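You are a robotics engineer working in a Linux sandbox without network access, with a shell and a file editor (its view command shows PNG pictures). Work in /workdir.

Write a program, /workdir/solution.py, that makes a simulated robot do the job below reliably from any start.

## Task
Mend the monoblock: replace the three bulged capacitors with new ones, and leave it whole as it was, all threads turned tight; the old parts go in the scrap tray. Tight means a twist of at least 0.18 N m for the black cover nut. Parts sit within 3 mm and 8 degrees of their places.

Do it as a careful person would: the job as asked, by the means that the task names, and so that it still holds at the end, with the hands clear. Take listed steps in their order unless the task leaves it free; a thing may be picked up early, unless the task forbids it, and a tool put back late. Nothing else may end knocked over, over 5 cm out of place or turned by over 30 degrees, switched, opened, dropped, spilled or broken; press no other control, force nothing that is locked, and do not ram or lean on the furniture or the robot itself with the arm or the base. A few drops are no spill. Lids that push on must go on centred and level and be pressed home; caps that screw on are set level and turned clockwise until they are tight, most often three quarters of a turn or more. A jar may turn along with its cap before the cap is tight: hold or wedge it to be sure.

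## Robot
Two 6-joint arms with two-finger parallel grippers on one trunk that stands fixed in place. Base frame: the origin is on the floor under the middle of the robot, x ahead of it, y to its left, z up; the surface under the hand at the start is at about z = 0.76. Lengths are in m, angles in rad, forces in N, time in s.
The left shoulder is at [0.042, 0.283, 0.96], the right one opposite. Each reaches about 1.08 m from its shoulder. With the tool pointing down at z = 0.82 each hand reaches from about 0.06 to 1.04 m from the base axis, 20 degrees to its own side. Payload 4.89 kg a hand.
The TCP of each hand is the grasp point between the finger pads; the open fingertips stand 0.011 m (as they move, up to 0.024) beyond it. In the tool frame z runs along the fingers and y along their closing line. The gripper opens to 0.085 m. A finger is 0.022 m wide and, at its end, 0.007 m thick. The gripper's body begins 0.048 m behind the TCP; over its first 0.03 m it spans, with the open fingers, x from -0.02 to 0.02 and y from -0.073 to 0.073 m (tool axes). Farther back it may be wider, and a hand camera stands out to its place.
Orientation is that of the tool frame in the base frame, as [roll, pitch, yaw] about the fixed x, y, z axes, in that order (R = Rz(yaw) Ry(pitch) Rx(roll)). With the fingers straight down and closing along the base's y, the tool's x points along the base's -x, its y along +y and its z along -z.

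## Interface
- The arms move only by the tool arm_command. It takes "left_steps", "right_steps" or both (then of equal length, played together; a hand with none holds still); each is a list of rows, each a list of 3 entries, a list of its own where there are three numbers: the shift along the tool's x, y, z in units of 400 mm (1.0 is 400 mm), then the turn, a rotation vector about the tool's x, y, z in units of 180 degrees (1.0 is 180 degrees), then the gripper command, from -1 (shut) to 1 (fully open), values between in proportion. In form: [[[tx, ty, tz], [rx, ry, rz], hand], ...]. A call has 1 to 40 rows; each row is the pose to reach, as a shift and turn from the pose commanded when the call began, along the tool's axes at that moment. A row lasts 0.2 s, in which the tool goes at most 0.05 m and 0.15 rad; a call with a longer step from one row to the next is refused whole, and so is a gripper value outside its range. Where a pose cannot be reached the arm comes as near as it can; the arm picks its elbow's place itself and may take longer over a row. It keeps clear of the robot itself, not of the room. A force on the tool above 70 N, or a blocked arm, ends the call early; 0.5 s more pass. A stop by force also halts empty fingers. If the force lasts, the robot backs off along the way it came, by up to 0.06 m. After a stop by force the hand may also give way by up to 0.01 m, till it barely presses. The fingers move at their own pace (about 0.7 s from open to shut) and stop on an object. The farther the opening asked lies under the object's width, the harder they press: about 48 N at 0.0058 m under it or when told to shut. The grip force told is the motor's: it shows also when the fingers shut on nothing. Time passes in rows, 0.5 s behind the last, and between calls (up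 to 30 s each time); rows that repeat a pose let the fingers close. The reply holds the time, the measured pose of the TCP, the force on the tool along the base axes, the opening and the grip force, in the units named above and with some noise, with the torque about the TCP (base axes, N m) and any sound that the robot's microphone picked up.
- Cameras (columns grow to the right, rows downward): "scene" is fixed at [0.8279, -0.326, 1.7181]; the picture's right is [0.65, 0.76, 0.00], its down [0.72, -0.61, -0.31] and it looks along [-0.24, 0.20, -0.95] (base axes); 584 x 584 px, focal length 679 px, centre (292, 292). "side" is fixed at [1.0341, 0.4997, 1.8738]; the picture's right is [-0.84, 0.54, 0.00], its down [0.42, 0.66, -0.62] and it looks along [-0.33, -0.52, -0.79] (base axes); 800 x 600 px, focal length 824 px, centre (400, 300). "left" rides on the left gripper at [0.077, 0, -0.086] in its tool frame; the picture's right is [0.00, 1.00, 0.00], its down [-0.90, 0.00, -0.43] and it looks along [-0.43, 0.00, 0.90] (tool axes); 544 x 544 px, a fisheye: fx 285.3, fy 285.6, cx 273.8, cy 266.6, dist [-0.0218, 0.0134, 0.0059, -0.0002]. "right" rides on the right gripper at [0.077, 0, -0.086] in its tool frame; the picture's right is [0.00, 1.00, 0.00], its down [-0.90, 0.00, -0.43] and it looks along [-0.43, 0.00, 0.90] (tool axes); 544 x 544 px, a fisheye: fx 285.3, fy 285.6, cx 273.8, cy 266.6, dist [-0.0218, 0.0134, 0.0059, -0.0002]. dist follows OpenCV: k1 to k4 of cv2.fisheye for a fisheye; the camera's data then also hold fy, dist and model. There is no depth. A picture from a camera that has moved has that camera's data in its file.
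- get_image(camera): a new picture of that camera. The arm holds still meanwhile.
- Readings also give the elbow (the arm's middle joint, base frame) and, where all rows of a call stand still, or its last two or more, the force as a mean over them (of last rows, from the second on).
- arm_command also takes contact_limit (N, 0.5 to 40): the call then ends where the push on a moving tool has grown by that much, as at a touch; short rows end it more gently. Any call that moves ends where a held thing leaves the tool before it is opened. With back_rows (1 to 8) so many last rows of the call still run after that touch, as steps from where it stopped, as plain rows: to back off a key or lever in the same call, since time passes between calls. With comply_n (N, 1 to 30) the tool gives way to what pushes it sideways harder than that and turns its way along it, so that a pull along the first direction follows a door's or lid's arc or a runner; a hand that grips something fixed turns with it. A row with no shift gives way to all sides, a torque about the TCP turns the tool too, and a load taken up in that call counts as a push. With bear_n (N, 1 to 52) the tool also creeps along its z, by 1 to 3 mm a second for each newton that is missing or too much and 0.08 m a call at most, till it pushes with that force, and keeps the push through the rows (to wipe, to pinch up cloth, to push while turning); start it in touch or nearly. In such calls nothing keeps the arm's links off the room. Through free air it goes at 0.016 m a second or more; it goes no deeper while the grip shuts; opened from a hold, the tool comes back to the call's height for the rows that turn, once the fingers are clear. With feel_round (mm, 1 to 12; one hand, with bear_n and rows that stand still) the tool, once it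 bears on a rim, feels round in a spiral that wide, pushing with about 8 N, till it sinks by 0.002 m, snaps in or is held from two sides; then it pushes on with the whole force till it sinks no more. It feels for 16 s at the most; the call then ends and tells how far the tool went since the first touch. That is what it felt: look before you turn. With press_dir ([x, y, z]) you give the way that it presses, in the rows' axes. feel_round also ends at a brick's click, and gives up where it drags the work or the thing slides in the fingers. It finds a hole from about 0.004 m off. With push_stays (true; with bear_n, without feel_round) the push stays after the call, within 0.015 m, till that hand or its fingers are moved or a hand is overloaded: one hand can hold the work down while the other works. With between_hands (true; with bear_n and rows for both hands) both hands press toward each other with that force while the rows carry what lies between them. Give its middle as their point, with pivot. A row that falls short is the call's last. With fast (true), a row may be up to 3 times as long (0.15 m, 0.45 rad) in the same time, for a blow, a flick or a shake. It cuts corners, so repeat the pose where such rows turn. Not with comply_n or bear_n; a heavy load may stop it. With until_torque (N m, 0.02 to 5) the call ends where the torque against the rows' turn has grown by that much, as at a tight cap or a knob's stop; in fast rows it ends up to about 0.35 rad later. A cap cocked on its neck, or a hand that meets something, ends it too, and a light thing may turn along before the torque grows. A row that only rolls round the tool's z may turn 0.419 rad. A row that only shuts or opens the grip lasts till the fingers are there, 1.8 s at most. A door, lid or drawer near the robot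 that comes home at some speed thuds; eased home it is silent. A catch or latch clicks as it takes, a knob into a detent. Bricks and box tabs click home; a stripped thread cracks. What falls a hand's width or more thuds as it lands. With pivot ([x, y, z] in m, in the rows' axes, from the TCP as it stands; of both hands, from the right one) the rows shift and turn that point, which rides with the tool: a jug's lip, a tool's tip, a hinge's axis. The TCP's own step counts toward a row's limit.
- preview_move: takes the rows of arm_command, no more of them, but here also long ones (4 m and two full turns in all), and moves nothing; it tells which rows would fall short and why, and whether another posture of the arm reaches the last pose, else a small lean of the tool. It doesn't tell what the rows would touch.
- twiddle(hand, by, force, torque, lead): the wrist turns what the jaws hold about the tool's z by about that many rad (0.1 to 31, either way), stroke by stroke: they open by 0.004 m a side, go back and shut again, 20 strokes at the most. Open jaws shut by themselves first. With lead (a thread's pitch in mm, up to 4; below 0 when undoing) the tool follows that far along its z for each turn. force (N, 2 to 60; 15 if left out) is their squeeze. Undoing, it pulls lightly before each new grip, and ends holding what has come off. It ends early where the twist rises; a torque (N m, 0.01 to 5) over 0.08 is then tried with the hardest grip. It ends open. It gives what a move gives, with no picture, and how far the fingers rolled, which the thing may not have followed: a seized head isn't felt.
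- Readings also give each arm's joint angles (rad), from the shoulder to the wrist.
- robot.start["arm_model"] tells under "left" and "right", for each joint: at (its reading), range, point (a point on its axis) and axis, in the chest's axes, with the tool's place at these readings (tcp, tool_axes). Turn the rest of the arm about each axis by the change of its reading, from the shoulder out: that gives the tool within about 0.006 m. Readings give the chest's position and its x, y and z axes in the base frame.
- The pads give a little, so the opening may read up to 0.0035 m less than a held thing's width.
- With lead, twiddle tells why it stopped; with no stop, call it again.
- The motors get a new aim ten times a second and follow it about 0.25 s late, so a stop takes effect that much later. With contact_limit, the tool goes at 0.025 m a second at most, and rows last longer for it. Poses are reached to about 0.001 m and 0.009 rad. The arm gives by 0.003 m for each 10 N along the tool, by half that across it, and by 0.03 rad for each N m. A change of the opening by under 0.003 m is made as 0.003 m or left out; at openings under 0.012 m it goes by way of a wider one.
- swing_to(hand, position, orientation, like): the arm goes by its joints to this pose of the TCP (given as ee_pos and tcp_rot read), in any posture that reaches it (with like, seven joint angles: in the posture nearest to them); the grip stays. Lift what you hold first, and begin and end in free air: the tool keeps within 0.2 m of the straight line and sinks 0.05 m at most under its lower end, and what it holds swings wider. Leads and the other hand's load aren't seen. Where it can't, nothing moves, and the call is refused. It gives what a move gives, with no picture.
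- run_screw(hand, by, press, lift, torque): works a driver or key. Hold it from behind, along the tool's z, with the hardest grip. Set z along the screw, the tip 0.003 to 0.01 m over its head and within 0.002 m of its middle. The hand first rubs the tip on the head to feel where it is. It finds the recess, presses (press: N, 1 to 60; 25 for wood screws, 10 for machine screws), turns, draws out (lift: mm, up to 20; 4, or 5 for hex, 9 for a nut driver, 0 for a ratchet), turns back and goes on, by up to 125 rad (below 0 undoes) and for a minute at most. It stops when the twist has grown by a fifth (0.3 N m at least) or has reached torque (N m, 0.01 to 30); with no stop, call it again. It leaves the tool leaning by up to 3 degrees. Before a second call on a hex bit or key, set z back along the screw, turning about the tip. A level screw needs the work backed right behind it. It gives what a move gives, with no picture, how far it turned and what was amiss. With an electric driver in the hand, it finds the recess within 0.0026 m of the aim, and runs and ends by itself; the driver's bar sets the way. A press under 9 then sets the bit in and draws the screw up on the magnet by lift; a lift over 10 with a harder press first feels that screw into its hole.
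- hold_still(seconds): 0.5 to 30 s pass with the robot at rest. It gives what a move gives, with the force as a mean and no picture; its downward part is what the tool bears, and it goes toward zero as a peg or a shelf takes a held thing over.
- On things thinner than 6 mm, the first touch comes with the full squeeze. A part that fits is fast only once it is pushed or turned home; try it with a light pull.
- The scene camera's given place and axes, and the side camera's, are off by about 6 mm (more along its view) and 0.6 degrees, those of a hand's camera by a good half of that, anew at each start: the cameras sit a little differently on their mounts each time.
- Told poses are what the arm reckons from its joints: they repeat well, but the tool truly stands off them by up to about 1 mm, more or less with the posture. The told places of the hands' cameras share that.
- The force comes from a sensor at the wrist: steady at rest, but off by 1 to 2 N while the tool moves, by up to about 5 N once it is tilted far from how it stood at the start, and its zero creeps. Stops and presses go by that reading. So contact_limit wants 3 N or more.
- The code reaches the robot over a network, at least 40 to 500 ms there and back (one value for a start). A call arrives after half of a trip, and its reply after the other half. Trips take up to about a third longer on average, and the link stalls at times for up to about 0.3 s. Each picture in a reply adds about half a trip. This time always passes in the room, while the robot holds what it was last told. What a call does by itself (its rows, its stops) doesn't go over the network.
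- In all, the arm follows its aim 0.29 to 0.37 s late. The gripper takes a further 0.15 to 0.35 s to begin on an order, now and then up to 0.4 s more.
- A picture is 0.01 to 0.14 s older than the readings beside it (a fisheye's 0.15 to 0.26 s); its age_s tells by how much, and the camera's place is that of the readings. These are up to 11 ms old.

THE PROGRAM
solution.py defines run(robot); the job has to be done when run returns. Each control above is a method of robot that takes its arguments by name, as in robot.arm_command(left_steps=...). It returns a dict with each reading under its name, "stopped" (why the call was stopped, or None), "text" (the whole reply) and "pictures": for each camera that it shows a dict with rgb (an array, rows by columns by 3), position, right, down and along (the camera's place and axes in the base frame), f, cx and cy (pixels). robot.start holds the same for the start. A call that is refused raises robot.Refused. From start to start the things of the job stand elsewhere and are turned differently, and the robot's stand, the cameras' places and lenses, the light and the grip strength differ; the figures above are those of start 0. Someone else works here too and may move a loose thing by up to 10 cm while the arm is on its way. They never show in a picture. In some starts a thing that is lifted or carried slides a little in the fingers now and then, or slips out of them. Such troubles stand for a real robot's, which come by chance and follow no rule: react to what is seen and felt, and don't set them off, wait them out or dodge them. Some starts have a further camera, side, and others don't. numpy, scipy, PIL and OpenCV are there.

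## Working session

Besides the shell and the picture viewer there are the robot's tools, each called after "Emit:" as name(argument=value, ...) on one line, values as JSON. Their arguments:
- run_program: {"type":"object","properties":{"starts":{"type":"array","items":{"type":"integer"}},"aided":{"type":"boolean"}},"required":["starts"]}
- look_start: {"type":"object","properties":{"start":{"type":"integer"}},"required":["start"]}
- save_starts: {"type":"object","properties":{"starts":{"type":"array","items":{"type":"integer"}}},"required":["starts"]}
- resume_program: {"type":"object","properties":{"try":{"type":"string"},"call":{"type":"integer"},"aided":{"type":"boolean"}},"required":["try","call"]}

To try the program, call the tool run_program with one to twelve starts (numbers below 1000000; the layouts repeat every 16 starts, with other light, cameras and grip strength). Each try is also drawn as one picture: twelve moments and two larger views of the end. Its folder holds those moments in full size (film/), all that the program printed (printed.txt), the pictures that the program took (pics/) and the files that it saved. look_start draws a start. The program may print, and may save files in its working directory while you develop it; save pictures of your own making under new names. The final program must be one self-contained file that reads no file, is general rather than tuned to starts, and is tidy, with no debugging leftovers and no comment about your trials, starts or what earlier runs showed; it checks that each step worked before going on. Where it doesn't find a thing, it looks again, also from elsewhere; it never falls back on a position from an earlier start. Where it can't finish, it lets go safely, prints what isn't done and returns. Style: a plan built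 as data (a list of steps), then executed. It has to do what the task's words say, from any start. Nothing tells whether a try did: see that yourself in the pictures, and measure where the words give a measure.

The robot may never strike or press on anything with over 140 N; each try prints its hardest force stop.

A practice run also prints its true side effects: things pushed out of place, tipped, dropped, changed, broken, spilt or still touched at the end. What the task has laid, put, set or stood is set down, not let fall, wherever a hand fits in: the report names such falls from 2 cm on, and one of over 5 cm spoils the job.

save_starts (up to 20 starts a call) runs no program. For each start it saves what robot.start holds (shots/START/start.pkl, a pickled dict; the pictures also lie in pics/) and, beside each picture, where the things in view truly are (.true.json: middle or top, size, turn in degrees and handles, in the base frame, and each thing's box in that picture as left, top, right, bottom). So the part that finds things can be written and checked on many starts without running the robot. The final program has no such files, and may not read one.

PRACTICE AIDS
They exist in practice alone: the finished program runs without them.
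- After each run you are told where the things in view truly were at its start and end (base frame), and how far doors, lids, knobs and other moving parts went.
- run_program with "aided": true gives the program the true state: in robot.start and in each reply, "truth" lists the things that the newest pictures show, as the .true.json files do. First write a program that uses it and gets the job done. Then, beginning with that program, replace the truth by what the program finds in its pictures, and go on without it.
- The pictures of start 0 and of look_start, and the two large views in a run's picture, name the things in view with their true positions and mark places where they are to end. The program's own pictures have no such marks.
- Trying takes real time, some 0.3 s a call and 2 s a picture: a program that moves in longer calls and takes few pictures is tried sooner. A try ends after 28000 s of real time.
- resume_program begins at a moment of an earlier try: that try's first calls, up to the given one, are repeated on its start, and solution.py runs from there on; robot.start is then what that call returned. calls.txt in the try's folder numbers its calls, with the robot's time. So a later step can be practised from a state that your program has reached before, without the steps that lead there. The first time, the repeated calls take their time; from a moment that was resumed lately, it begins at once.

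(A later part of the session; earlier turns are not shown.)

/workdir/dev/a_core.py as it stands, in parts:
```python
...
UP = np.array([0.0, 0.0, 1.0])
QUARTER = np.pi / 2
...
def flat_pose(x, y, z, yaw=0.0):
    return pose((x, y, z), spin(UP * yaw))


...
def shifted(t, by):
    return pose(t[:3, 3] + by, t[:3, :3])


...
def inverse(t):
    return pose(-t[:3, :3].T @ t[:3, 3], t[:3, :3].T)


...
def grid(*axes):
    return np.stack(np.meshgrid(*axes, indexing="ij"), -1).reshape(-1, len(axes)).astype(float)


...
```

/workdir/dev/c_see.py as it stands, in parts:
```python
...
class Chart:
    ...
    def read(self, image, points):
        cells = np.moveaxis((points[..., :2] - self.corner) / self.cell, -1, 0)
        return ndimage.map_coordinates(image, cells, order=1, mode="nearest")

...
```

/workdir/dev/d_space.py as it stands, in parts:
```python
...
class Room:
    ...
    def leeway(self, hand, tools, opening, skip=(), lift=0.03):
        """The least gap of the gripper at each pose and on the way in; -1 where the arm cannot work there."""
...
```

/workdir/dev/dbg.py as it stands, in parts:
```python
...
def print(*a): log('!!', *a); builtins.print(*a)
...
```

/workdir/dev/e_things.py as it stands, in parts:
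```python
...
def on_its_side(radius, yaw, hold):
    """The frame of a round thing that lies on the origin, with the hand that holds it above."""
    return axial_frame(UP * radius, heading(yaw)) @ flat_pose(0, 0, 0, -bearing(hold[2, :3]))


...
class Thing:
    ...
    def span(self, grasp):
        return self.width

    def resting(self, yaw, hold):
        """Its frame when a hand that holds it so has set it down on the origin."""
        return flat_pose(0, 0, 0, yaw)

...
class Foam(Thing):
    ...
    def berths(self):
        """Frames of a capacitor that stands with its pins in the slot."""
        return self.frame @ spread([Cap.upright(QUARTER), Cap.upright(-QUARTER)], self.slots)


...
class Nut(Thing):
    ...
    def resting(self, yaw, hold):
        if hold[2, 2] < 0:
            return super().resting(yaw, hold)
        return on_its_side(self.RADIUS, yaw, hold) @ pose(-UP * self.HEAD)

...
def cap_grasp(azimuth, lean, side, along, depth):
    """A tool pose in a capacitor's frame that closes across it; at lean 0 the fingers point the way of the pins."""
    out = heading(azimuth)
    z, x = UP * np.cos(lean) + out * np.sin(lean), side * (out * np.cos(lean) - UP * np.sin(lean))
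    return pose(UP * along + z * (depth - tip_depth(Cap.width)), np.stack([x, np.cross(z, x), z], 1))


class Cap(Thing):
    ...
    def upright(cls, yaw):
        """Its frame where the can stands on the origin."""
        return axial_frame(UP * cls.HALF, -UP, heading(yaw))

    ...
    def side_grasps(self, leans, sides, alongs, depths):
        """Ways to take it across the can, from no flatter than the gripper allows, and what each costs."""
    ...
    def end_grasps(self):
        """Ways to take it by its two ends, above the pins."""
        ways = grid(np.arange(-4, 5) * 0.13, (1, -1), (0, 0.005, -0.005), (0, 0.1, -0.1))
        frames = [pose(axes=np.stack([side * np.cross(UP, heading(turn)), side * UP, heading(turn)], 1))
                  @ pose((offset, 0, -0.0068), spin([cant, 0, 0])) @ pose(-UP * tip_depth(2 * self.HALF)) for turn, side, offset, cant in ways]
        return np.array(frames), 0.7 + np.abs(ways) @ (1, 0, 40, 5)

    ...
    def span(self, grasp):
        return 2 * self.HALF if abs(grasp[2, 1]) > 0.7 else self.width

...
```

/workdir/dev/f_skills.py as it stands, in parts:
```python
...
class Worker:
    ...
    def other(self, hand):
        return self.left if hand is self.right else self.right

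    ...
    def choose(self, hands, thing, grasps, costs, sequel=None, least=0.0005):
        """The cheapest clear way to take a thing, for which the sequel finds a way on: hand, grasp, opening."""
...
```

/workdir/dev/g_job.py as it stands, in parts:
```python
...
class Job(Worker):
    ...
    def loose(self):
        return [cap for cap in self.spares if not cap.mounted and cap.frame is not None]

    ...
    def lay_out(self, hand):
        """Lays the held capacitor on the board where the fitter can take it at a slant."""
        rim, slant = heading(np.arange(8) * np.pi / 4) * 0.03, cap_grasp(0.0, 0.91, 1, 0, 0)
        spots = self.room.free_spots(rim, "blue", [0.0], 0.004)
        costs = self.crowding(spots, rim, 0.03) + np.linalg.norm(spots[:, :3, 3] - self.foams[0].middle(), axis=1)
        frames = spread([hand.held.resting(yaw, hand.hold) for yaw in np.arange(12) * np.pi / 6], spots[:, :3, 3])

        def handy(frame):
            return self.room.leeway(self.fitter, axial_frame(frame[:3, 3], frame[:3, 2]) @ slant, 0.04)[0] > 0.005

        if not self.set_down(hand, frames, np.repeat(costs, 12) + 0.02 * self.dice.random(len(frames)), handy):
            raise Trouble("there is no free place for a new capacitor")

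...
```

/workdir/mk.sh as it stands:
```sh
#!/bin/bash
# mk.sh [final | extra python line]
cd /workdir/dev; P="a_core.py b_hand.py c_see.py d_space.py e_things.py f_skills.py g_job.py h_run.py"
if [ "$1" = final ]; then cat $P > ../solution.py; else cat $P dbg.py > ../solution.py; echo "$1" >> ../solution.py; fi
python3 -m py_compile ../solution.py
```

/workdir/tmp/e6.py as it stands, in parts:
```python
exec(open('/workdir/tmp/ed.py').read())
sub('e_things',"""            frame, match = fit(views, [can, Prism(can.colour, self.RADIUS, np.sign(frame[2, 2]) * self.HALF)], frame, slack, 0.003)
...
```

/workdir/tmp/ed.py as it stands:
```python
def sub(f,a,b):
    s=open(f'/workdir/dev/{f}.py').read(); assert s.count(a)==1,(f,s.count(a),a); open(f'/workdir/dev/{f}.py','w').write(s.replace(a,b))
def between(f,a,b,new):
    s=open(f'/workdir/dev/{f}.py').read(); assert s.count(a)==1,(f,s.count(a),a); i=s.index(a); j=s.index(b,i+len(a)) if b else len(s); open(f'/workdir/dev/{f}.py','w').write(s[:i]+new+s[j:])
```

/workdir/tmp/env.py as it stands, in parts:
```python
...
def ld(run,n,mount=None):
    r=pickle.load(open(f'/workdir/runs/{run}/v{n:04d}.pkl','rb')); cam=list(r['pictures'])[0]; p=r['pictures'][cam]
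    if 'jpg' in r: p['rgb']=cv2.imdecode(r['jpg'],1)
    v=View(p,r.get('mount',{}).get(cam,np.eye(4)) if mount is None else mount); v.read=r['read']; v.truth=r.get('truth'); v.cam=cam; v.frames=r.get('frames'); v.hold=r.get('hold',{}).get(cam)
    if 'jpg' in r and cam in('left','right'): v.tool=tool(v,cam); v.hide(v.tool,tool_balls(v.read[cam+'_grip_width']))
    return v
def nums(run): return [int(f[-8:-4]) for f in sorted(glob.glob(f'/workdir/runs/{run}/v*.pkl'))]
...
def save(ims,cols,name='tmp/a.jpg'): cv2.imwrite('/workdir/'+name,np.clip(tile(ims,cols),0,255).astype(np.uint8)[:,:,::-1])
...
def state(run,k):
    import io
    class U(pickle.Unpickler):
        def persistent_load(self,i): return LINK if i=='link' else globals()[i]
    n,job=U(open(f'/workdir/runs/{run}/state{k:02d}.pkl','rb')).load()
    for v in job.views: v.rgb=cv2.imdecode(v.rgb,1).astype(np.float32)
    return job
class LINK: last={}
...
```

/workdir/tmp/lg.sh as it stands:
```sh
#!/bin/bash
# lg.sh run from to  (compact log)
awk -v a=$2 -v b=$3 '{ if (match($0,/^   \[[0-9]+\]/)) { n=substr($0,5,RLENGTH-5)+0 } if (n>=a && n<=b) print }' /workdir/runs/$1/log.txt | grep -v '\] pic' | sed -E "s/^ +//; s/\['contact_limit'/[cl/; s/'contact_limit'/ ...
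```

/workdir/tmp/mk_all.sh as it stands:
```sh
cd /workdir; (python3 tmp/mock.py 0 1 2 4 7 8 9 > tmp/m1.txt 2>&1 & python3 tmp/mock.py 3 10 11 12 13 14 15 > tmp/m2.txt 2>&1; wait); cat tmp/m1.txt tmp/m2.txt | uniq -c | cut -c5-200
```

```bash
cd /workdir; bash tmp/lg.sh 028_start59 523 548 190; grep -nE "examine|choose" runs/028_start59/log.txt | cut -c1-220 | sed -n 1,20p; cat tmp/t14.py; cat tmp/env.py; sed -n '/^class Cap/,/^class [A-Z]/p' dev/e_things.py | head -190
```

```text
locate right chassis<0.8921 -0.1337 0.7720 y2.5> [0.022 0.    0.052] ->  
== step 11 fit a new capacitor call 523 wall 1510
choose new capacitor<0.9856 -0.2001 0.7768 y0.0> [] [] -> None cpu 0.0
[524] 1083.9 R n3 0.9401 -0.2112 0.8824 y2.238 F 1.0 1.6 -0.3 Tz -0.01 w 0.0848 0.0  
[526] 1086.4 R n6 0.9404 -0.2111 0.8826 y0.236 F 0.8 1.3 -0.3 Tz -0.01 w 0.0848 0.1  
[528] 1088.8 R n6 0.9402 -0.2113 0.8825 y-1.765 F 0.8 1.6 -0.5 Tz 0.01 w 0.0848 0.1  
locate right new capacitor<0.9860 -0.1998 0.7763 y-0.0 z[-0.02 -0.    1.  ]> ->  
examine -> (new capacitor<0.9858 -0.1999 0.7764 y0.0> False) 
choose new capacitor<0.9858 -0.1999 0.7764 y0.0> [] [] -> None cpu 0.0
choose new capacitor<0.9858 -0.1999 0.7764 y0.0> arr432 arr432 -> None cpu 0.3
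choose new capacitor<0.9858 -0.1999 0.7764 y0.0> arr432 arr432 -> None cpu 0.3
!! fit a new capacitor: a new capacitor lies where the hands cannot take it
[530] 1097.5 R n1 0.9402 -0.2113 0.8826 y-1.763 F 0.8 1.8 -0.5 Tz 0.0 w 0.0848 0.0  
[531] 1098.6 R n1 0.9402 -0.2113 0.8826 y-1.763 F 0.8 1.7 -0.6 Tz 0.02 w 0.0848 0.1  
[532] 1100.9 R n7 0.9263 -0.2147 0.9114 y-1.763 F 0.8 1.4 -0.3 Tz -0.01 w 0.0848 0.1 {cl: 15} 
choose new capacitor<0.9858 -0.1999 0.7764 y0.0> [] [] -> None cpu 0.0
[533] 1102.3 R n2 0.9399 -0.2110 0.8814 y-1.762 F 0.6 1.8 0.1 Tz 0.01 w 0.0848 0.0  
[535] 1104.8 R n6 0.9403 -0.2111 0.8817 y0.232 F 0.9 1.5 -0.5 Tz 0.03 w 0.0848 0.0  
[537] 1107.2 R n6 0.9402 -0.2113 0.8816 y2.238 F 0.6 1.4 -0.4 Tz -0.01 w 0.0848 0.1  
locate right new capacitor<0.9860 -0.2001 0.7764 y0.0 z[-0.01 -0.    1.  ]> ->  
examine -> (new capacitor<0.9858 -0.2001 0.7765 y0.0> False) 
choose new capacitor<0.9858 -0.2001 0.7765 y0.0> [] [] -> None cpu 0.0
choose new capacitor<0.9858 -0.2001 0.7765 y0.0> arr432 arr432 -> None cpu 0.4
choose new capacitor<0.9858 -0.2001 0.7765 y0.0> arr432 arr432 -> None cpu 0.4
!! fit a new capacitor: a new capacitor lies where the hands cannot take it
[539] 1117.1 R n1 0.9414 -0.2112 0.8809 y2.236 F 0.7 1.1 -0.5 Tz -0.01 w 0.0848 0.1  
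[540] 1118.2 R n1 0.9413 -0.2112 0.8807 y2.236 F 0.5 1.3 -0.2 Tz -0.02 w 0.0848 0.1  
[541] 1120.5 R n7 0.9261 -0.2146 0.9108 y2.236 F 1.0 1.3 -0.5 Tz -0.01 w 0.0848 0.0 {cl: 15} 
[542] 1125.0 R n18 0.5011 -0.4496 1.1004 y-0.001 F 1.0 1.4 -0.3 Tz 0.0 w 0.0848 0.1  
[543] 1129.3 L n16 0.9138 0.1403 0.9122 y1.683 F 0.4 -0.6 0.2 Tz 0.0 w 0.0852 0.2  
[545] 1131.8 L n6 0.9143 0.1401 0.9123 y-0.316 F 0.6 -0.6 -0.2 Tz -0.01 w 0.0852 0.0  
[547] 1134.2 L n6 0.9145 0.1398 0.9116 y-2.316 F 0.5 -0.4 0.2 Tz -0.01 w 0.0852 0.2  
254:   choose (right left) cover<0.8881 -0.1090 0.8021 y-0.3 z[-0.  0.  1.]> arr10 -> (right <0.0000 0.0000 0.0750 y-90.0 z[ 0.  0. -1.]> 0.0250) cpu 0.0
287:   choose (right left) hold-down bar<0.9104 -0.1097 0.8264 y-0.1 z[-0. -0.  1.]> arr54 -> (right <0.0000 -0.0024 0.0317 y90.0 z[-0.   0.1 -1. ]> 0.0210) cpu 0.0
478:   choose new capacitor<0.7788 -0.1435 0.7845 y-100.4 z[ 0.18  0.98 -0.  ]> arr40 arr40 -> (right <-0.0147 0.0000 -0.0114 y0.0 z[0.79 0.   0.61]> 0.0380) cpu 0.1
479:   choose new capacitor<0.7877 -0.2993 0.7844 y102.3 z[-0.21  0.98  0.  ]> arr40 arr40 -> (right <-0.0147 0.0000 -0.0114 y0.0 z[0.79 0.   0.61]> 0.0300) cpu 0.1
480:   choose new capacitor<0.9856 -0.2001 0.7768 y0.0 z[ 0. -0.  1.]> [] [] -> None cpu 0.0
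488:   examine -> (new capacitor<0.7883 -0.2990 0.7848 y104.4 z[-0.25  0.97  0.  ]> False) 
489:   choose new capacitor<0.7883 -0.2990 0.7848 y104.4 z[-0.25  0.97  0.  ]> arr40 arr40 -> (right <-0.0155 0.0000 -0.0120 y0.0 z[0.79 0.   0.61]> 0.0300) cpu 0.1
518:   choose new capacitor<0.7788 -0.1435 0.7845 y-100.4 z[ 0.18  0.98 -0.  ]> arr40 arr40 -> (right <-0.0147 0.0000 -0.0114 y0.0 z[0.79 0.   0.61]> 0.0380) cpu 0.1
519:   choose new capacitor<0.9856 -0.2001 0.7768 y0.0 z[ 0. -0.  1.]> [] [] -> None cpu 0.0
528:   examine -> (new capacitor<0.9081 -0.3194 0.7993 y92.0 z[-0. -0. -1.]> True) 
537:   choose new capacitor<0.9081 -0.3194 0.7993 y92.0 z[-0. -0. -1.]> arr192 arr192 -> (right <-0.0014 -0.0004 -0.0166 y-165.0 z[0.06 0.02 1.  ]> 0.0380) cpu 0.3
568:   choose new capacitor<0.7788 -0.1435 0.7845 y-100.4 z[ 0.18  0.98 -0.  ]> arr40 arr40 -> (right <-0.0147 -0.0000 -0.0134 y0.0 z[0.79 0.   0.61]> 0.0380) cpu 0.1
569:   choose new capacitor<0.9856 -0.2001 0.7768 y0.0 z[ 0. -0.  1.]> [] [] -> None cpu 0.0
577:   examine -> (new capacitor<0.7795 -0.1429 0.7849 y79.6 z[0.18 0.98 0.  ]> False) 
578:   choose new capacitor<0.7795 -0.1429 0.7849 y79.6 z[0.18 0.98 0.  ]> arr40 arr40 -> (right <-0.0147 0.0000 -0.0114 y0.0 z[0.79 0.   0.61]> 0.0380) cpu 0.1
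607:   choose new capacitor<0.9856 -0.2001 0.7768 y0.0 z[ 0. -0.  1.]> [] [] -> None cpu 0.0
616:   examine -> (new capacitor<0.9076 -0.3376 0.7996 y88.0 z[-0. -0. -1.]> True) 
625:   choose new capacitor<0.9076 -0.3376 0.7996 y88.0 z[-0. -0. -1.]> arr192 arr192 -> (right <0.0007 -0.0012 -0.0166 y-60.0 z[-0.03  0.05  1.  ]> 0.0380) cpu 0.3
665:   choose new capacitor<0.9856 -0.2001 0.7768 y0.0 z[ 0. -0.  1.]> [] [] -> None cpu 0.0
673:   examine -> (new capacitor<0.9858 -0.1999 0.7764 y0.0 z[-0.  0.  1.]> False) 
exec(open('/workdir/tmp/env.py').read())
run='028_start38'
job=state(run,11); room=job.room; v=ld(run,506); LINK.last=dict(v.read); hand=job.right
for t,(n,f) in zip(room.things,v.frames): t.frame=f
cap=[c for c in job.spares if c.frame is None][0]; cap.frame=axial_frame((0.6479,-0.2899,0.7841),vec(0,1,0))
hand.aim=pose((0.6474,-0.3267,0.8302),tool(v,'right')[:3,:3]); LINK.last['right_ee_pos']=hand.aim[:3,3]; hand.opening=0.085; hand.held=None
print(hand.aim, hand.chain.joints(hand.aim), hand.chain.limits.T, v.read['right_joint angles'])
print(room.clearance([hand.aim],hand.balls()), room.arm_clearance(hand.chain,np.array([hand.aim])))
print(hand.chain.links(hand.chain.joints(hand.aim)[0])[1], job.board.solids())
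import pickle,glob,sys,time,json,os
for f in os.environ.get('PARTS','a_core b_hand c_see d_space e_things f_skills g_job h_run').split():
    if os.path.exists(f'/workdir/dev/{f}.py'): exec(compile(open(f'/workdir/dev/{f}.py').read(),f'dev/{f}.py','exec'))
np.set_printoptions(precision=4,suppress=True,linewidth=170)
def ld(run,n,mount=None):
    r=pickle.load(open(f'/workdir/runs/{run}/v{n:04d}.pkl','rb')); cam=list(r['pictures'])[0]; p=r['pictures'][cam]
    if 'jpg' in r: p['rgb']=cv2.imdecode(r['jpg'],1)
    v=View(p,r.get('mount',{}).get(cam,np.eye(4)) if mount is None else mount); v.read=r['read']; v.truth=r.get('truth'); v.cam=cam; v.frames=r.get('frames'); v.hold=r.get('hold',{}).get(cam)
    if 'jpg' in r and cam in('left','right'): v.tool=tool(v,cam); v.hide(v.tool,tool_balls(v.read[cam+'_grip_width']))
    return v
def nums(run): return [int(f[-8:-4]) for f in sorted(glob.glob(f'/workdir/runs/{run}/v*.pkl'))]
def tool(v,s): return pose(v.read[s+'_ee_pos'],Rotation.from_euler('xyz',v.read[s+'_tcp_rot']).as_matrix())
def tile(ims,cols):
    h=max(i.shape[0] for i in ims); w=max(i.shape[1] for i in ims)
    ims=[cv2.copyMakeBorder(i,0,h-i.shape[0],0,w-i.shape[1],0) for i in ims]
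    while len(ims)%cols: ims.append(np.zeros_like(ims[0]))
    return np.vstack([np.hstack(ims[i:i+cols]) for i in range(0,len(ims),cols)])
def save(ims,cols,name='tmp/a.jpg'): cv2.imwrite('/workdir/'+name,np.clip(tile(ims,cols),0,255).astype(np.uint8)[:,:,::-1])
def survey(s):
    M=pickle.load(open('/workdir/tmp/mounts.pkl','rb')); run=f'013_start{s}'
    vs=[ld(run,n) for n in nums(run)]
    for v in vs: v.frame=v.told@M[s,v.cam]; v.hide(tool(v,v.cam),tool_balls(0.085))
    T={}
    for v in vs:
        for t in v.truth: T[t['name'],tuple(t.get('centre',t.get('top')))]=t
    return vs,list(T.values())
ALL=(1,2,4,7,8,9,10,11,12,13,14,15)
def draw(v,parts,frame,half=60,scale=4,at=None):
    c=v.pixels(frame[:3,3] if at is None else at); im=cv2.resize(cv2.getRectSubPix(v.rgb,(2*half,2*half),tuple(c.astype(float))),None,fx=scale,fy=scale,interpolation=cv2.INTER_CUBIC)
    for p in parts:
        for u in v.pixels(carry(frame,p.contour(carry(inverse(frame),v.eye))[0])):
            q=((u-c+half)*scale-0.5); cv2.circle(im,(int(round(q[0])),int(round(q[1]))),1,(255,255,0),-1)
    return im
def state(run,k):
    import io
    class U(pickle.Unpickler):
        def persistent_load(self,i): return LINK if i=='link' else globals()[i]
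    n,job=U(open(f'/workdir/runs/{run}/state{k:02d}.pkl','rb')).load()
    for v in job.views: v.rgb=cv2.imdecode(v.rgb,1).astype(np.float32)
    return job
class LINK: last={}
def mapim(room,views):
    ch=room.chart; pl=ch.plane(room.bench)
    st=np.array([np.where(v.sample(v.usable,pl)[...,None]>0,v.sample(v.rgb,pl),np.nan) for v in views]); im=np.nan_to_num(np.nanmedian(st,0)).astype(np.uint8)
    im=cv2.resize(im,None,fx=2.5,fy=2.5)
    for (z,d),c in zip([(z,d) for z,_,d in room.bare]+room.clutter,[(0,255,255),(0,255,0),(255,255,255),(255,0,0),(255,0,255),(0,0,255)]):
        cs=cv2.findContours((cv2.resize(d,None,fx=2.5,fy=2.5)>0).astype(np.uint8),cv2.RETR_LIST,cv2.CHAIN_APPROX_NONE)[0]; cv2.drawContours(im,cs,-1,c,1)
    return im[::-1,::-1]
class Cap(Thing):
    """A capacitor. Its frame is in the middle of its can, with z along the pins and x toward the stripe."""

    RADIUS, HALF, PINS = 0.0125, 0.015, 0.007
    width, clear_height = 2 * RADIUS, PINS
    play = 0.006

    def __init__(self, colour, seat=None):
        super().__init__(seat)
        self.name, self.least_match = ("new capacitor", GOOD_MATCH) if colour == "blue" else ("bulged capacitor", 0.38)
        self.looks = [Prism(colour, self.RADIUS, -self.HALF, self.HALF, count=32)]
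        self.face = Prism(colour, 0.0085, -self.HALF, hole=True, count=24)
        self.tries = 0

    @classmethod
    def upright(cls, yaw):
        """Its frame where the can stands on the origin."""
        return axial_frame(UP * cls.HALF, -UP, heading(yaw))

    def resting(self, yaw, hold):
        """On its side, or on its pins if it is held by the top."""
        return shifted(self.upright(yaw + QUARTER), UP * self.PINS) if hold[2, 2] > 0.75 else on_its_side(self.RADIUS, yaw, hold)

    @property
    def standing(self):
        return self.frame[2, 2] < -0.9

    def solids(self):
        upright = abs(self.frame[2, 2])
        flat = np.sqrt(max(0.0, 1 - upright ** 2))
        frame = flat_pose(*self.frame[:3, 3], float(bearing(self.frame[:3, 2])))
        top = self.HALF * upright + self.RADIUS * flat + self.PINS * max(0.0, self.frame[2, 2])
        return [block(frame, self.HALF * flat + self.RADIUS * upright, self.RADIUS, top, rounding=self.RADIUS * upright)]

    def balls(self):
        rim = heading(np.arange(10) * np.pi / 5) * (self.RADIUS - 0.003)
        points = np.vstack([rim + UP * z for z in (-0.012, 0, 0.012)] + [UP * (self.HALF + self.PINS - 0.003)])
        return np.c_[points, np.full(len(points), 0.003)]

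    def middle(self):
        return self.frame[:3, 3]

    def held_looks(self):
        return self.looks + [self.face]

    def drop(self, frame):
        self.frame, self.mounted = frame, False

    def refit(self, views, frame, width=0.006):
        """Its outline has to show and to match. The side of one that stands is in shadow, so its top counts too;
        a brown one that lies has to be brown all over, since the bench's grain can mimic its outline."""
        can, slack = self.looks[0], (0.005, 0.005, 0.005, 0.3, 0.3, 0)
        frame, match = fit(views, [can], frame, slack, width)
        ways = np.tile(can.normals, (5, 1))
        side = ways * self.RADIUS + UP * np.repeat(np.linspace(-0.011, 0.011, 5), len(can.normals))[:, None]
        if abs(frame[2, 2]) > 0.75:
            top = Prism(can.colour, self.RADIUS, np.sign(frame[2, 2]) * self.HALF, count=64)
            frame, match = fit(views, [can, top], frame, slack, 0.003)
        elif can.colour == "brown":
            lit = carry(frame, side[ways @ frame[2, :3] > 0.3])
            match *= min(np.mean(np.max([view.sample(shade(view, "brown"), lit) for view in views], 0) > 0.45) / 0.5, 1)
        shown = sum(view.sample(view.usable, carry(frame, 1.4 * side)).mean() ** 4 for view in views)
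        return frame, match * min(shown / 1.8, 1)

    def search(self, views, room, centre, reach, count=4):
        blob, found, tried = Prism(self.looks[0].colour, 0.0135, 0), [], []
        ways = [UP, *heading(np.arange(4) * np.pi / 4), *unit(heading(np.arange(4) * QUARTER) + 1.4 * UP)]
        for seed in [s for rise in (0.016, 0.036, 0.056) for s in candidates(views, blob, room.bench + rise, centre, reach, count, room.holds)]:
            near = [view for view in views if room.in_sight(view, seed[:3, 3])]
            near = sorted(near, key=lambda view: np.linalg.norm(view.eye - seed[:3, 3]))[:5]
            place = fit(near, self.looks, seed, (0.01, 0.01, 0.015, 0, 0, 0), 0.012)[0][:3, 3]
            new = all(np.linalg.norm(place - other) > 0.008 for other in tried)
            if new and len(near) > 1 and room.bench < place[2] < room.floor(place) + 0.05:
                tried.append(place)
                found.append(max((self.refit(near, axial_frame(place, way)) for way in ways), key=lambda one: one[1]))
        found.sort(key=lambda one: -one[1])
        return [one for k, one in enumerate(found) if all(apart(one[0], better) > 0.018 for better, _ in found[:k])]

    def steadied(self, frame, views, room):
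        return frame

    def side_grasps(self, leans, sides, alongs, depths):
        """Ways to take it across the can, from no flatter than the gripper allows, and what each costs."""
        ways = grid(np.arange(24) * np.pi / 12, leans, sides, alongs, depths)
        grasps = np.array([cap_grasp(*way) for way in ways])
        tools = self.frame @ grasps
        cant, steep = np.abs(tools[:, 2, 1]), -tools[:, 2, 2]
        costs = 1.5 * cant + 0.3 * (1 - steep) + 15 * np.abs(ways[:, 3] - alongs[0]) + 250 * np.abs(ways[:, 4] - depths[0])
        good = (cant < 0.52) & (steep > 0.6)
        return grasps[good], costs[good]

    def top_grasps(self):
        return self.side_grasps((0, 0.06, 0.12, 0.2), (1, -1), (0.007,), (0,))

    def slanted_grasps(self):
        """Ways to take it so that it can be stood on its pins."""
        return self.side_grasps((0.91, 0.82), (1,), (0, -0.002), (0.005, 0.004))

    def end_grasps(self):
        """Ways to take it by its two ends, above the pins."""
        ways = grid(np.arange(-4, 5) * 0.13, (1, -1), (0, 0.005, -0.005), (0, 0.1, -0.1))
        frames = [pose(axes=np.stack([side * np.cross(UP, heading(turn)), side * UP, heading(turn)], 1))
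                  @ pose((offset, 0, -0.0068), spin([cant, 0, 0])) @ pose(-UP * tip_depth(2 * self.HALF)) for turn, side, offset, cant in ways]
        return np.array(frames), 0.7 + np.abs(ways) @ (1, 0, 40, 5)

    def grasps(self):
        """Ways to take it so that it can be laid on its side."""
        grasps, costs = self.side_grasps(QUARTER + np.arange(-4, 5) * 0.2, (1, -1), (0, 0.005, -0.005), (0.006, 0.0035, 0.0015))
        if abs(self.frame[2, 2]) > 0.3:
            return grasps, costs
        return tuple(np.concatenate(both) for both in zip((grasps, costs), self.end_grasps()))

    def span(self, grasp):
        return 2 * self.HALF if abs(grasp[2, 1]) > 0.7 else self.width

    def read_ends(self, views, room):
        """Points its frame along the pins: the other end has a bare metal disc. Levels it where it lies or stands."""
        place, pins = self.frame[:3, 3], self.frame[:3, 2]
        views = [view for view in views if room.in_sight(view, place)]
        if abs(pins[2]) < 0.2 or abs(pins[2]) > 0.99:
            pins = unit(pins * [1, 1, 0]) if abs(pins[2]) < 0.2 else UP
            slack = (0.002, 0.002, 0.002, 0, 0, 0.1 * (pins[2] == 0))
            self.frame = fit(views, self.looks, axial_frame(place, pins), slack, 0.002, np.eye(3))[0]
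        ring, evidence = heading(np.arange(24) * np.pi / 12), 0.0
        for view in views:
            eye = carry(inverse(self.frame), view.eye)
            end = UP * np.sign(eye[2]) * self.HALF
            points, square = carry(self.frame, np.vstack([ring * 0.0107, ring * 0.005]) + end), abs(unit(eye - end)[2])
            if square > 0.25 and view.sample(view.usable, points).all():
                outer, inner = np.median(view.sample(shade(view, self.looks[0].colour), points).reshape(2, -1), 1)
                evidence -= np.sign(eye[2]) * square * np.clip(outer, 0, 1) * (0.6 - inner / max(outer, 0.1))
        self.frame = axial_frame(self.frame[:3, 3], self.frame[:3, 2] * (1 if evidence >= 0 else -1))

    def read_stripe(self, views, frame):
        """The frame turned so that its x points at the white mark on the top, or None if that doesn't show."""
        angles = np.radians(np.arange(360))
        points = carry(frame, np.vstack([heading(angles) * r for r in (0.0098, 0.0105, 0.0112)]) - UP * self.HALF)
        total, weight = np.zeros(360), np.zeros(360)
        for view in views:
            square = -unit(carry(inverse(frame), view.eye))[2]
            blue = view.sample(shade(view, "blue"), points).reshape(3, -1).mean(0)
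            if square > 0.3 and np.median(blue) > 0.25:
                seen = square * view.sample(view.usable, points).reshape(3, -1).min(0)
                total, weight = total + seen * np.clip(1 - blue / np.median(blue), -0.2, 1), weight + seen
        pale, offset = total / (weight + 0.05), np.abs(wrap(angles))
        kernel = (offset < 0.45) / np.mean(offset < 0.45) - ((offset > 0.6) & (offset < 1.0)) / np.mean((offset > 0.6) & (offset < 1.0))
        score = np.array([pale @ np.roll(kernel, k) for k in range(360)]) / 360
        if score.max() < 0.4:
            return None
        offset = wrap(angles - angles[np.argmax(score)])
        mark = np.clip(2 * pale - 0.5, 0, 1) * (np.abs(offset) < 0.8)
        return frame @ flat_pose(0, 0, 0, angles[np.argmax(score)] + mark @ offset / mark.sum())
```

```bash
cd /workdir; cat > tmp/t15.py <<'EOF'
exec(open('/workdir/tmp/env.py').read())
run='028_start59'
ims=[]
for n in (525,527,529):
    v=ld(run,n); ims.append(v.rgb)
    if n==525:
        for t in v.truth:
            if 'capac' in t['name']: print(t['name'],t.get('centre',t.get('top')),t.get('size'))
save(ims,3)
EOF
python3 tmp/t15.py; sed -n '/^def cap_grasp/,/^$/p' dev/e_things.py; grep -nE "examine|choose" runs/028_start43/log.txt | cut -c1-220 | sed -n 3,14p; sed -n '/^class Chain/,$p' dev/a_core.py
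```

```text
new capacitor [0.986, -0.2, 0.778] [0.025, 0.025, 0.037]
new capacitor [0.915, -0.132, 0.806] [0.025, 0.025, 0.037]
new capacitor [0.912, -0.091, 0.805] [0.025, 0.025, 0.037]
bulged capacitor [0.922, -0.46, 0.789] [0.025, 0.025, 0.037]
bulged capacitor [0.826, -0.442, 0.794] [0.025, 0.025, 0.037]
bulged capacitor [0.872, -0.468, 0.789] [0.025, 0.025, 0.037]
def cap_grasp(azimuth, lean, side, along, depth):
    """A tool pose in a capacitor's frame that closes across it; at lean 0 the fingers point the way of the pins."""
    out = heading(azimuth)
    z, x = UP * np.cos(lean) + out * np.sin(lean), side * (out * np.cos(lean) - UP * np.sin(lean))
    return pose(UP * along + z * (depth - tip_depth(Cap.width)), np.stack([x, np.cross(z, x), z], 1))

653:   choose new capacitor<0.7787 -0.1428 0.7845 y-99.8 z[ 0.17  0.99 -0.  ]> arr40 arr40 -> (right <-0.0147 0.0000 -0.0114 y0.0 z[0.79 0.   0.61]> 0.0380) cpu 0.1
654:   choose new capacitor<0.7873 -0.2996 0.7851 y102.7 z[-0.22  0.98  0.  ]> arr40 arr40 -> (right <-0.0147 0.0000 -0.0114 y0.0 z[0.79 0.   0.61]> 0.0300) cpu 0.1
655:   choose new capacitor<0.9854 -0.1998 0.7770 y0.0 z[-0.  0.  1.]> [] [] -> None cpu 0.0
663:   examine -> (new capacitor<0.7875 -0.3003 0.7867 y105.1 z[-0.26  0.97  0.  ]> False) 
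664:   choose new capacitor<0.7875 -0.3003 0.7867 y105.1 z[-0.26  0.97  0.  ]> arr40 arr40 -> (right <-0.0147 0.0000 -0.0114 y0.0 z[0.79 0.   0.61]> 0.0300) cpu 0.1
694:   choose new capacitor<0.7787 -0.1428 0.7845 y-99.8 z[ 0.17  0.99 -0.  ]> arr40 arr40 -> (right <-0.0147 0.0000 -0.0114 y0.0 z[0.79 0.   0.61]> 0.0380) cpu 0.1
695:   choose new capacitor<0.9854 -0.1998 0.7770 y0.0 z[-0.  0.  1.]> [] [] -> None cpu 0.0
704:   examine -> (new capacitor<0.9082 -0.3402 0.8014 y93.1 z[-0. -0. -1.]> True) 
713:   choose new capacitor<0.9082 -0.3402 0.8014 y93.1 z[-0. -0. -1.]> arr192 arr192 -> (right <-0.0014 -0.0004 -0.0166 y-165.0 z[0.06 0.02 1.  ]> 0.0380) cpu 0.3
745:   choose new capacitor<0.7787 -0.1428 0.7845 y-99.8 z[ 0.17  0.99 -0.  ]> arr40 arr40 -> (right <-0.0147 -0.0000 -0.0134 y0.0 z[0.79 0.   0.61]> 0.0380) cpu 0.1
746:   choose new capacitor<0.9854 -0.1998 0.7770 y0.0 z[-0.  0.  1.]> [] [] -> None cpu 0.0
754:   examine -> (new capacitor<0.7786 -0.1443 0.7866 y-98.8 z[ 0.15  0.99 -0.  ]> False) 
class Chain:
    """Closed-form kinematics of one arm, with the lengths taken from the robot's own model."""

    def __init__(self, start, side):
        model = start["arm_model"][side]
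        point, axis = np.array(model["point"]), np.array(model["axis"])
        across = axis[1]
        self.sign = float(np.sign(axis[0, 2]))
        self.base = point[0] + start["chest position"]
        self.upper = np.linalg.norm(np.cross(point[3] - point[1], across))
        self.fore = np.linalg.norm(np.cross(point[4] - point[3], across))
        self.aside = (point[6] - point[0]) @ across
        self.wrist = abs((point[6] - point[5]) @ axis[5])
        self.hand = (model["tcp"] - point[5]) @ np.array(model["tool_axes"])[2]
        self.limits = np.delete(np.array(model["range"]), 2, 0)

    def joints(self, t):
        """Joint angles for tool poses (..., 4, 4), and the reach to spare in m (below 0: not reached)."""
        t = np.asarray(t)
        x, z = t[..., :3, 0], t[..., :3, 2]
        centre = t[..., :3, 3] - self.hand * z - self.base
        far = np.maximum(np.hypot(centre[..., 0], centre[..., 1]), 0.2)
        azimuth = bearing(centre) - np.arcsin(self.aside / far)
        out, across = heading(azimuth), heading(azimuth + QUARTER)
        bend = np.arcsin(np.clip(-self.sign * (z * across).sum(-1), -1, 1))
        pitch = np.arctan2(-(z * out).sum(-1), -z[..., 2])
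        r = np.sqrt(far ** 2 - self.aside ** 2) - self.wrist * np.cos(pitch)
        h = centre[..., 2] + self.wrist * np.sin(pitch)
        span = np.hypot(r, h)
        elbow = np.arccos(np.clip((span ** 2 - self.upper ** 2 - self.fore ** 2) / (2 * self.upper * self.fore), -1, 1))
        lift = np.arctan2(r, h) - np.arctan2(self.fore * np.sin(elbow), self.upper + self.fore * np.cos(elbow))
        x0 = UP * np.sin(pitch)[..., None] - out * np.cos(pitch)[..., None]
        roll = np.arctan2((x * np.cross(z, x0)).sum(-1), (x * x0).sum(-1))
        q = np.stack([self.sign * azimuth, lift, elbow, lift + elbow - pitch, bend + QUARTER, self.sign * roll], -1)
        inside = ((q > self.limits[:, 0] + 0.03) & (q < self.limits[:, 1] - 0.03)).all(-1) & (np.abs(bend) < 1.25)
        spare = self.upper + self.fore - span
        return q, np.where(inside, spare, np.minimum(spare, -0.01))

    def links(self, q):
        """The tool's axes, and the places of the elbow, two wrist joints and wrist centre, for joint angles."""
        turn, lift, elbow, wrist, bend, roll = np.moveaxis(q, -1, 0)[..., None]
        out, across = heading(self.sign * turn[..., 0]), heading(self.sign * turn[..., 0] + QUARTER)
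        pitch = lift + elbow - wrist
        middle = self.base + self.upper * (out * np.sin(lift) + UP * np.cos(lift))
        first = middle + self.fore * (out * np.sin(lift + elbow) + UP * np.cos(lift + elbow))
        second = first + self.aside * across
        x0 = UP * np.sin(pitch) - out * np.cos(pitch)
        z = self.sign * across * np.cos(bend) - (UP * np.cos(pitch) + out * np.sin(pitch)) * np.sin(bend)
        x = x0 * np.cos(roll) + np.cross(z, x0) * np.sin(self.sign * roll)
        return np.stack([x, np.cross(z, x), z], -1), np.stack([middle, first, second, second - self.wrist * x0], -2)

    def within_reach(self, t, spare=0.005):
        """The pose, drawn toward the shoulder as far as it takes."""
        for _ in range(3):
            lack = spare - self.joints(t)[1]
            if lack > 0:
                t = shifted(t, unit((self.base - t[:3, 3] + self.hand * t[:3, 2]) * [1, 1, 0]) * lack)
        return t

    def swing(self, a, b, step=0.045):
        """Poses from a to b, without a: the TCP goes straight, the wrist joints turn evenly."""
        qa, qb = self.joints(a)[0], self.joints(b)[0]
        fine = self.links(qa + (qb - qa) * np.linspace(0, 1, 17)[:, None])[0]
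        turn = Rotation.from_matrix(fine[1:] @ fine[:-1].transpose(0, 2, 1)).magnitude().max() * 16
        n = int(np.ceil(max(np.linalg.norm(b[:3, 3] - a[:3, 3]) / step, turn / 0.135)))
        share = np.arange(1, n)[:, None] / max(n, 1)
        places = a[:3, 3] + (b[:3, 3] - a[:3, 3]) * share
        return [pose(p, r) for p, r in zip(places, self.links(qa + (qb - qa) * share)[0])] + [b]
```

View /workdir/tmp/a.jpg

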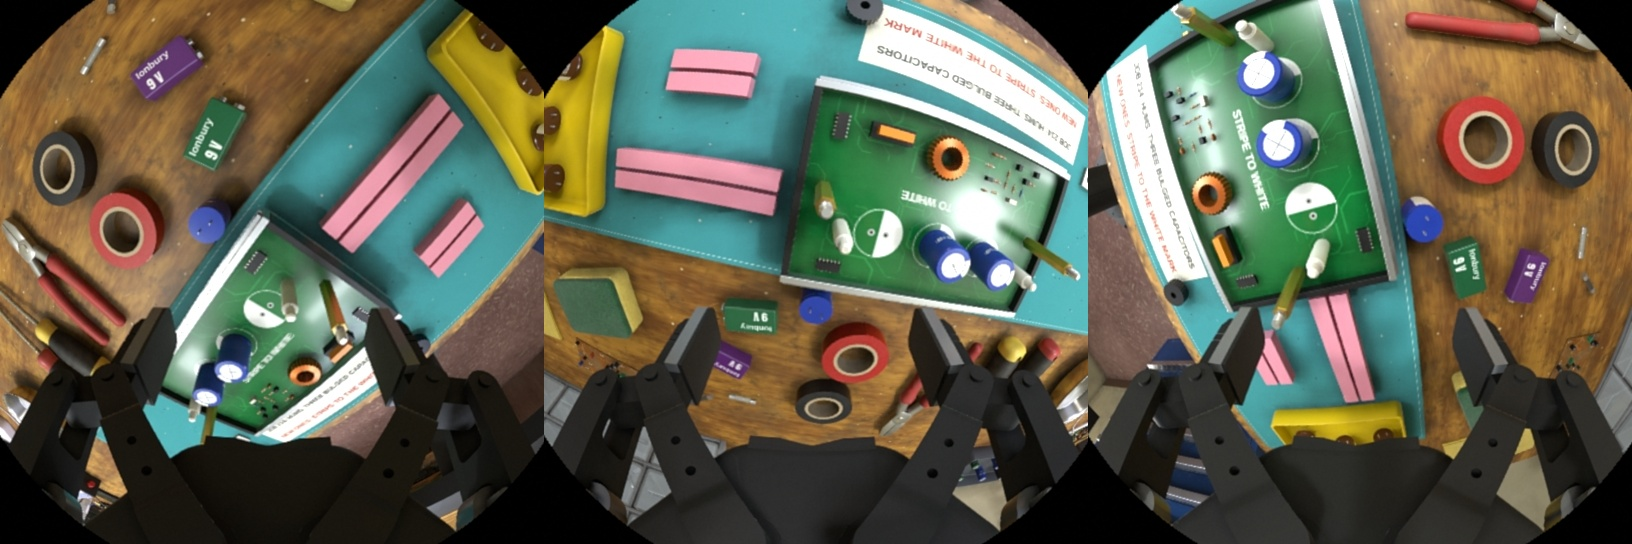

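```bash
cd /workdir; grep -nE "examine|choose" runs/028_start43/log.txt | cut -c1-220 | sed -n 19,26p; cat > tmp/t16.py <<'EOF'
exec(open('/workdir/tmp/env.py').read())
for run in ('028_start43','028_start59'):
    job=state(run,11); room=job.room
    n=[k for k in nums(run) if k>(523 if '59' in run else 665)][0]; v=ld(run,n); LINK.last=dict(v.read)
    cap=job.loose[0]; print(run,cap.frame[:3,3], job.chassis.frame[:3,3], room.bench)
    ways = grid(np.arange(48) * np.pi / 24, QUARTER+np.arange(2,17)*0.1, (1,-1), (0,0.005,0.009), (0.006,0.0035,0.0015,0))
    g=np.array([cap_grasp(*w) for w in ways]); tools=cap.frame@g
    for hand in job.hands:
      for play in (0.005,):
        gaps=room.leeway(hand,tools,0.025+play,[cap],0.023)
        for lean in np.unique(ways[:,1]):
            k=np.flatnonzero(ways[:,1]==lean); b=k[gaps[k].argmax()]
            if gaps[b]>-1: print(hand.side,play,'lean-90 %.1f'%(lean-QUARTER),'n>0',(gaps[k]>0.0005).sum(),'best %.4f'%gaps[b],ways[b])
EOF
python3 tmp/t16.py
```

```text
832:   choose new capacitor<0.9854 -0.1998 0.7770 y0.0 z[-0.  0.  1.]> [] [] -> None cpu 0.0
840:   examine -> (new capacitor<0.9855 -0.1993 0.7781 y0.0 z[ 0. -0.  1.]> False) 
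841:   choose new capacitor<0.9855 -0.1993 0.7781 y0.0 z[ 0. -0.  1.]> [] [] -> None cpu 0.0
842:   choose new capacitor<0.9855 -0.1993 0.7781 y0.0 z[ 0. -0.  1.]> arr432 arr432 -> None cpu 0.4
843:   choose new capacitor<0.9855 -0.1993 0.7781 y0.0 z[ 0. -0.  1.]> arr432 arr432 -> (right <-0.0032 -0.0118 0.0176 y-105.0 z[ 0.18  0.67 -0.72]> 0.0300) cpu 0.4
866:   choose new capacitor<0.7877 -0.3508 0.7853 y-30.0 z[0.5  0.87 0.  ]> arr40 arr40 -> (right <-0.0038 -0.0142 -0.0114 y75.0 z[0.2  0.76 0.61]> 0.0380) cpu 0.1
874:   examine -> (new capacitor<0.7846 -0.3539 0.7870 y-121.1 z[ 0.52  0.86 -0.  ]> False) 
875:   choose new capacitor<0.7846 -0.3539 0.7870 y-121.1 z[ 0.52  0.86 -0.  ]> arr40 arr40 -> (right <-0.0147 0.0000 -0.0114 y0.0 z[0.79 0.   0.61]> 0.0380) cpu 0.1
028_start43 [ 0.9854 -0.1998  0.777 ] [ 0.8879 -0.112   0.774 ] 0.7608499999999999
right 0.005 lean-90 0.4 n>0 0 best -0.0072 [ 1.4399  1.9708 -1.      0.009   0.    ]
right 0.005 lean-90 0.5 n>0 0 best -0.0016 [ 1.309   2.0708 -1.      0.009   0.    ]
right 0.005 lean-90 0.6 n>0 0 best -0.0006 [ 1.309   2.1708 -1.      0.009   0.    ]
right 0.005 lean-90 0.7 n>0 2 best 0.0007 [1.4399 2.2708 1.     0.009  0.    ]
right 0.005 lean-90 0.8 n>0 8 best 0.0019 [1.4399 2.3708 1.     0.009  0.0015]
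right 0.005 lean-90 0.9 n>0 12 best 0.0019 [1.4399 2.4708 1.     0.009  0.    ]
right 0.005 lean-90 1.0 n>0 35 best 0.0020 [1.4399 2.5708 1.     0.009  0.    ]
right 0.005 lean-90 1.1 n>0 139 best 0.0051 [6.1523 2.6708 1.     0.009  0.    ]
right 0.005 lean-90 1.2 n>0 220 best 0.0083 [ 6.1523  2.7708 -1.      0.009   0.    ]
right 0.005 lean-90 1.3 n>0 277 best 0.0109 [ 6.1523  2.8708 -1.      0.009   0.    ]
right 0.005 lean-90 1.4 n>0 206 best 0.0122 [0.     2.9708 1.     0.009  0.    ]
028_start59 [ 0.9856 -0.2001  0.7768] [ 0.8921 -0.1337  0.772 ] 0.7605
right 0.005 lean-90 0.4 n>0 0 best -0.0072 [ 1.4399  1.9708 -1.      0.009   0.    ]
right 0.005 lean-90 0.5 n>0 0 best -0.0063 [ 1.309   2.0708 -1.      0.009   0.    ]
right 0.005 lean-90 0.6 n>0 0 best -0.0067 [1.4399 2.1708 1.     0.009  0.0035]
right 0.005 lean-90 0.7 n>0 0 best -0.0063 [1.309  2.2708 1.     0.009  0.    ]
right 0.005 lean-90 0.8 n>0 0 best -0.0054 [ 5.3669  2.3708 -1.      0.009   0.    ]
right 0.005 lean-90 0.9 n>0 0 best -0.0016 [0.     2.4708 1.     0.009  0.    ]
right 0.005 lean-90 1.0 n>0 2 best 0.0010 [0.     2.5708 1.     0.009  0.0015]
right 0.005 lean-90 1.1 n>0 27 best 0.0036 [0.     2.6708 1.     0.009  0.    ]
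right 0.005 lean-90 1.2 n>0 70 best 0.0062 [0.     2.7708 1.     0.009  0.    ]
right 0.005 lean-90 1.3 n>0 154 best 0.0086 [0.     2.8708 1.     0.009  0.0015]
right 0.005 lean-90 1.4 n>0 172 best 0.0106 [0.     2.9708 1.     0.009  0.    ]
```

```bash
cd /workdir; cat > /tmp/e.py <<'EOF'
exec(open('tmp/ed.py').read())
between('e_things', '''    def resting(self, yaw, hold):
        """On its side, or on its pins''', "    @property\n    def standing", '''    def resting(self, yaw, hold):
        """On its side; if it is held by one end, on the other."""
        if hold[2, 2] > 0.75:
            return shifted(self.upright(yaw + QUARTER), UP * self.PINS)
        return flat_pose(0, 0, self.HALF, yaw) if hold[2, 2] < -0.75 else on_its_side(self.RADIUS, yaw, hold)

''')
between('e_things', '''    def grasps(self):
        """Ways to take it so that it can be laid on its side."""''', "    def span(self, grasp):\n        return 2 * self.HALF", '''    def foot_grasps(self):
        """Ways to take it from above where its pins point up."""
        grasps, costs = self.side_grasps(np.pi - np.arange(1, 6) * 0.11, (1, -1), (0, 0.004, 0.008), (0,))
        return grasps, costs + 0.5

    def grasps(self):
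        """Ways to take it so that it can be set down elsewhere."""
        across = self.side_grasps(QUARTER + np.arange(-4, 5) * 0.2, (1, -1), (0, 0.005, -0.005), (0.006, 0.0035, 0.0015))
        others = self.end_grasps() if abs(self.frame[2, 2]) < 0.3 else self.foot_grasps()
        return tuple(np.concatenate(both) for both in zip(across, others))

''')
sub('g_job', "cap_grasp(0.0, 0.91, 1, 0, 0)", "cap_grasp(0.0, 0.91 if hand.hold[2, 2] > -0.75 else 2.35, 1, 0, 0)")
EOF
python3 /tmp/e.py; sed -n '/^def axial_frame/,/^$/p;/^def on_its_side/,/^$/p' dev/a_core.py dev/e_things.py; cat > tmp/t16.py <<'EOF'
exec(open('/workdir/tmp/env.py').read())
for run in ('028_start43','028_start59'):
    job=state(run,11); room=job.room
    n=[k for k in nums(run) if k>(523 if '59' in run else 665)][0]; v=ld(run,n); LINK.last=dict(v.read)
    cap=job.loose[0]; print(run,cap.frame[:3,3], job.chassis.frame[:3,3], room.bench)
    way=job.choose(job.hands,cap,*cap.grasps()); print(way[0].side,way[1],way[2], room.leeway(way[0],cap.frame@way[1],way[2],[cap]))
    hand=way[0]; hand.held=cap; hand.hold=inverse(way[1]); cap.frame=None; LINK.last['right_grip_width']=0.025
    def sd(hand,frames,costs,sequel=None,**k):
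        for i,f in zip(range(2),job.berths(hand,hand.hold,0.041,frames,costs,sequel)): print(f)
        cap.frame=f; hand.held=None
        w=job.choose(job.hands,cap,*cap.grasps()); print(w[0].side,w[1],w[2])
        return True
    job.set_down=sd; job.lay_out(hand)
EOF
python3 tmp/t16.py; ./mk.sh; bash tmp/mk_all.sh
```

```text
def axial_frame(place, axis, across=-UP):
    """The frame of a round thing: z along its axis, x as near as can be to across."""
    y = np.cross(axis, across)
    y = unit(y if np.linalg.norm(y) > 0.1 else np.cross(axis, [1, 0, 0]))
    return pose(place, np.stack([np.cross(y, axis), y, axis], 1))

def on_its_side(radius, yaw, hold):
    """The frame of a round thing that lies on the origin, with the hand that holds it above."""
    return axial_frame(UP * radius, heading(yaw)) @ flat_pose(0, 0, 0, -bearing(hold[2, :3]))

028_start43 [ 0.9854 -0.1998  0.777 ] [ 0.8879 -0.112   0.774 ] 0.7608499999999999
right [[-0.9759 -0.      0.2182 -0.0051]
 [-0.      1.      0.      0.    ]
 [-0.2182  0.     -0.9759  0.023 ]
 [ 0.      0.      0.      1.    ]] 0.038 [0.0039]
[[-0.5    -0.866   0.      0.7877]
 [ 0.866  -0.5     0.     -0.2708]
 [ 0.      0.      1.      0.7878]
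 [ 0.      0.      0.      1.    ]]
[[-0.5    -0.866   0.      0.7877]
 [ 0.866  -0.5     0.     -0.3508]
 [ 0.      0.      1.      0.7878]
 [ 0.      0.      0.      1.    ]]
right [[ 0.1857  0.9659 -0.1803  0.0032]
 [ 0.6929 -0.2588 -0.673   0.0118]
 [-0.6967 -0.     -0.7174  0.0126]
 [ 0.      0.      0.      1.    ]] 0.038
028_start59 [ 0.9856 -0.2001  0.7768] [ 0.8921 -0.1337  0.772 ] 0.7605
right [[-0.9759 -0.      0.2182 -0.0051]
 [-0.      1.      0.      0.    ]
 [-0.2182  0.     -0.9759  0.023 ]
 [ 0.      0.      0.      1.    ]] 0.038 [0.0044]
[[-0.5    -0.866   0.      0.7878]
 [ 0.866  -0.5     0.     -0.1707]
 [ 0.      0.      1.      0.7875]
 [ 0.      0.      0.      1.    ]]
[[-0.866  -0.5     0.      0.7878]
 [ 0.5    -0.866   0.     -0.1607]
 [ 0.      0.      1.      0.7875]
 [ 0.      0.      0.      1.    ]]
right [[ 0.5072  0.7071 -0.4926  0.0087]
 [ 0.5072 -0.7071 -0.4926  0.0087]
 [-0.6967  0.     -0.7174  0.0126]
 [ 0.      0.      0.      1.    ]] 0.038
  1 === start 0 3
  1   done to 16 calls 338 t 738 cpu 37
  1 === start 1 3
  1   done to 16 calls 338 t 739 cpu 32
  1 === start 2 3
  1   done to 16 calls 353 t 773 cpu 25
  1 === start 4 3
  1   done to 16 calls 351 t 769 cpu 30
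  1 === start 7 3
  1   done to 16 calls 354 t 780 cpu 32
  1 === start 8 3
  1   done to 16 calls 364 t 781 cpu 39
  1 === start 9 3
  1   done to 16 calls 351 t 763 cpu 40
  1 === start 3 3
  1   done to 16 calls 338 t 735 cpu 36
  1 === start 10 3
  1   done to 16 calls 338 t 731 cpu 36
  1 === start 11 3
  1   done to 16 calls 367 t 810 cpu 28
  1 === start 12 3
  1   done to 16 calls 353 t 774 cpu 37
  1 === start 13 3
  1   done to 16 calls 342 t 761 cpu 37
  1 === start 14 3
  1   done to 16 calls 366 t 800 cpu 39
  1 === start 15 3
  1   done to 16 calls 365 t 795 cpu 41
```

```bash
cd /workdir; cp -r dev dev_bak5; df -h . | tail -1; du -sh runs
```

```text
/dev/vda        252G   20G   62G  24% /
18G	runs
```

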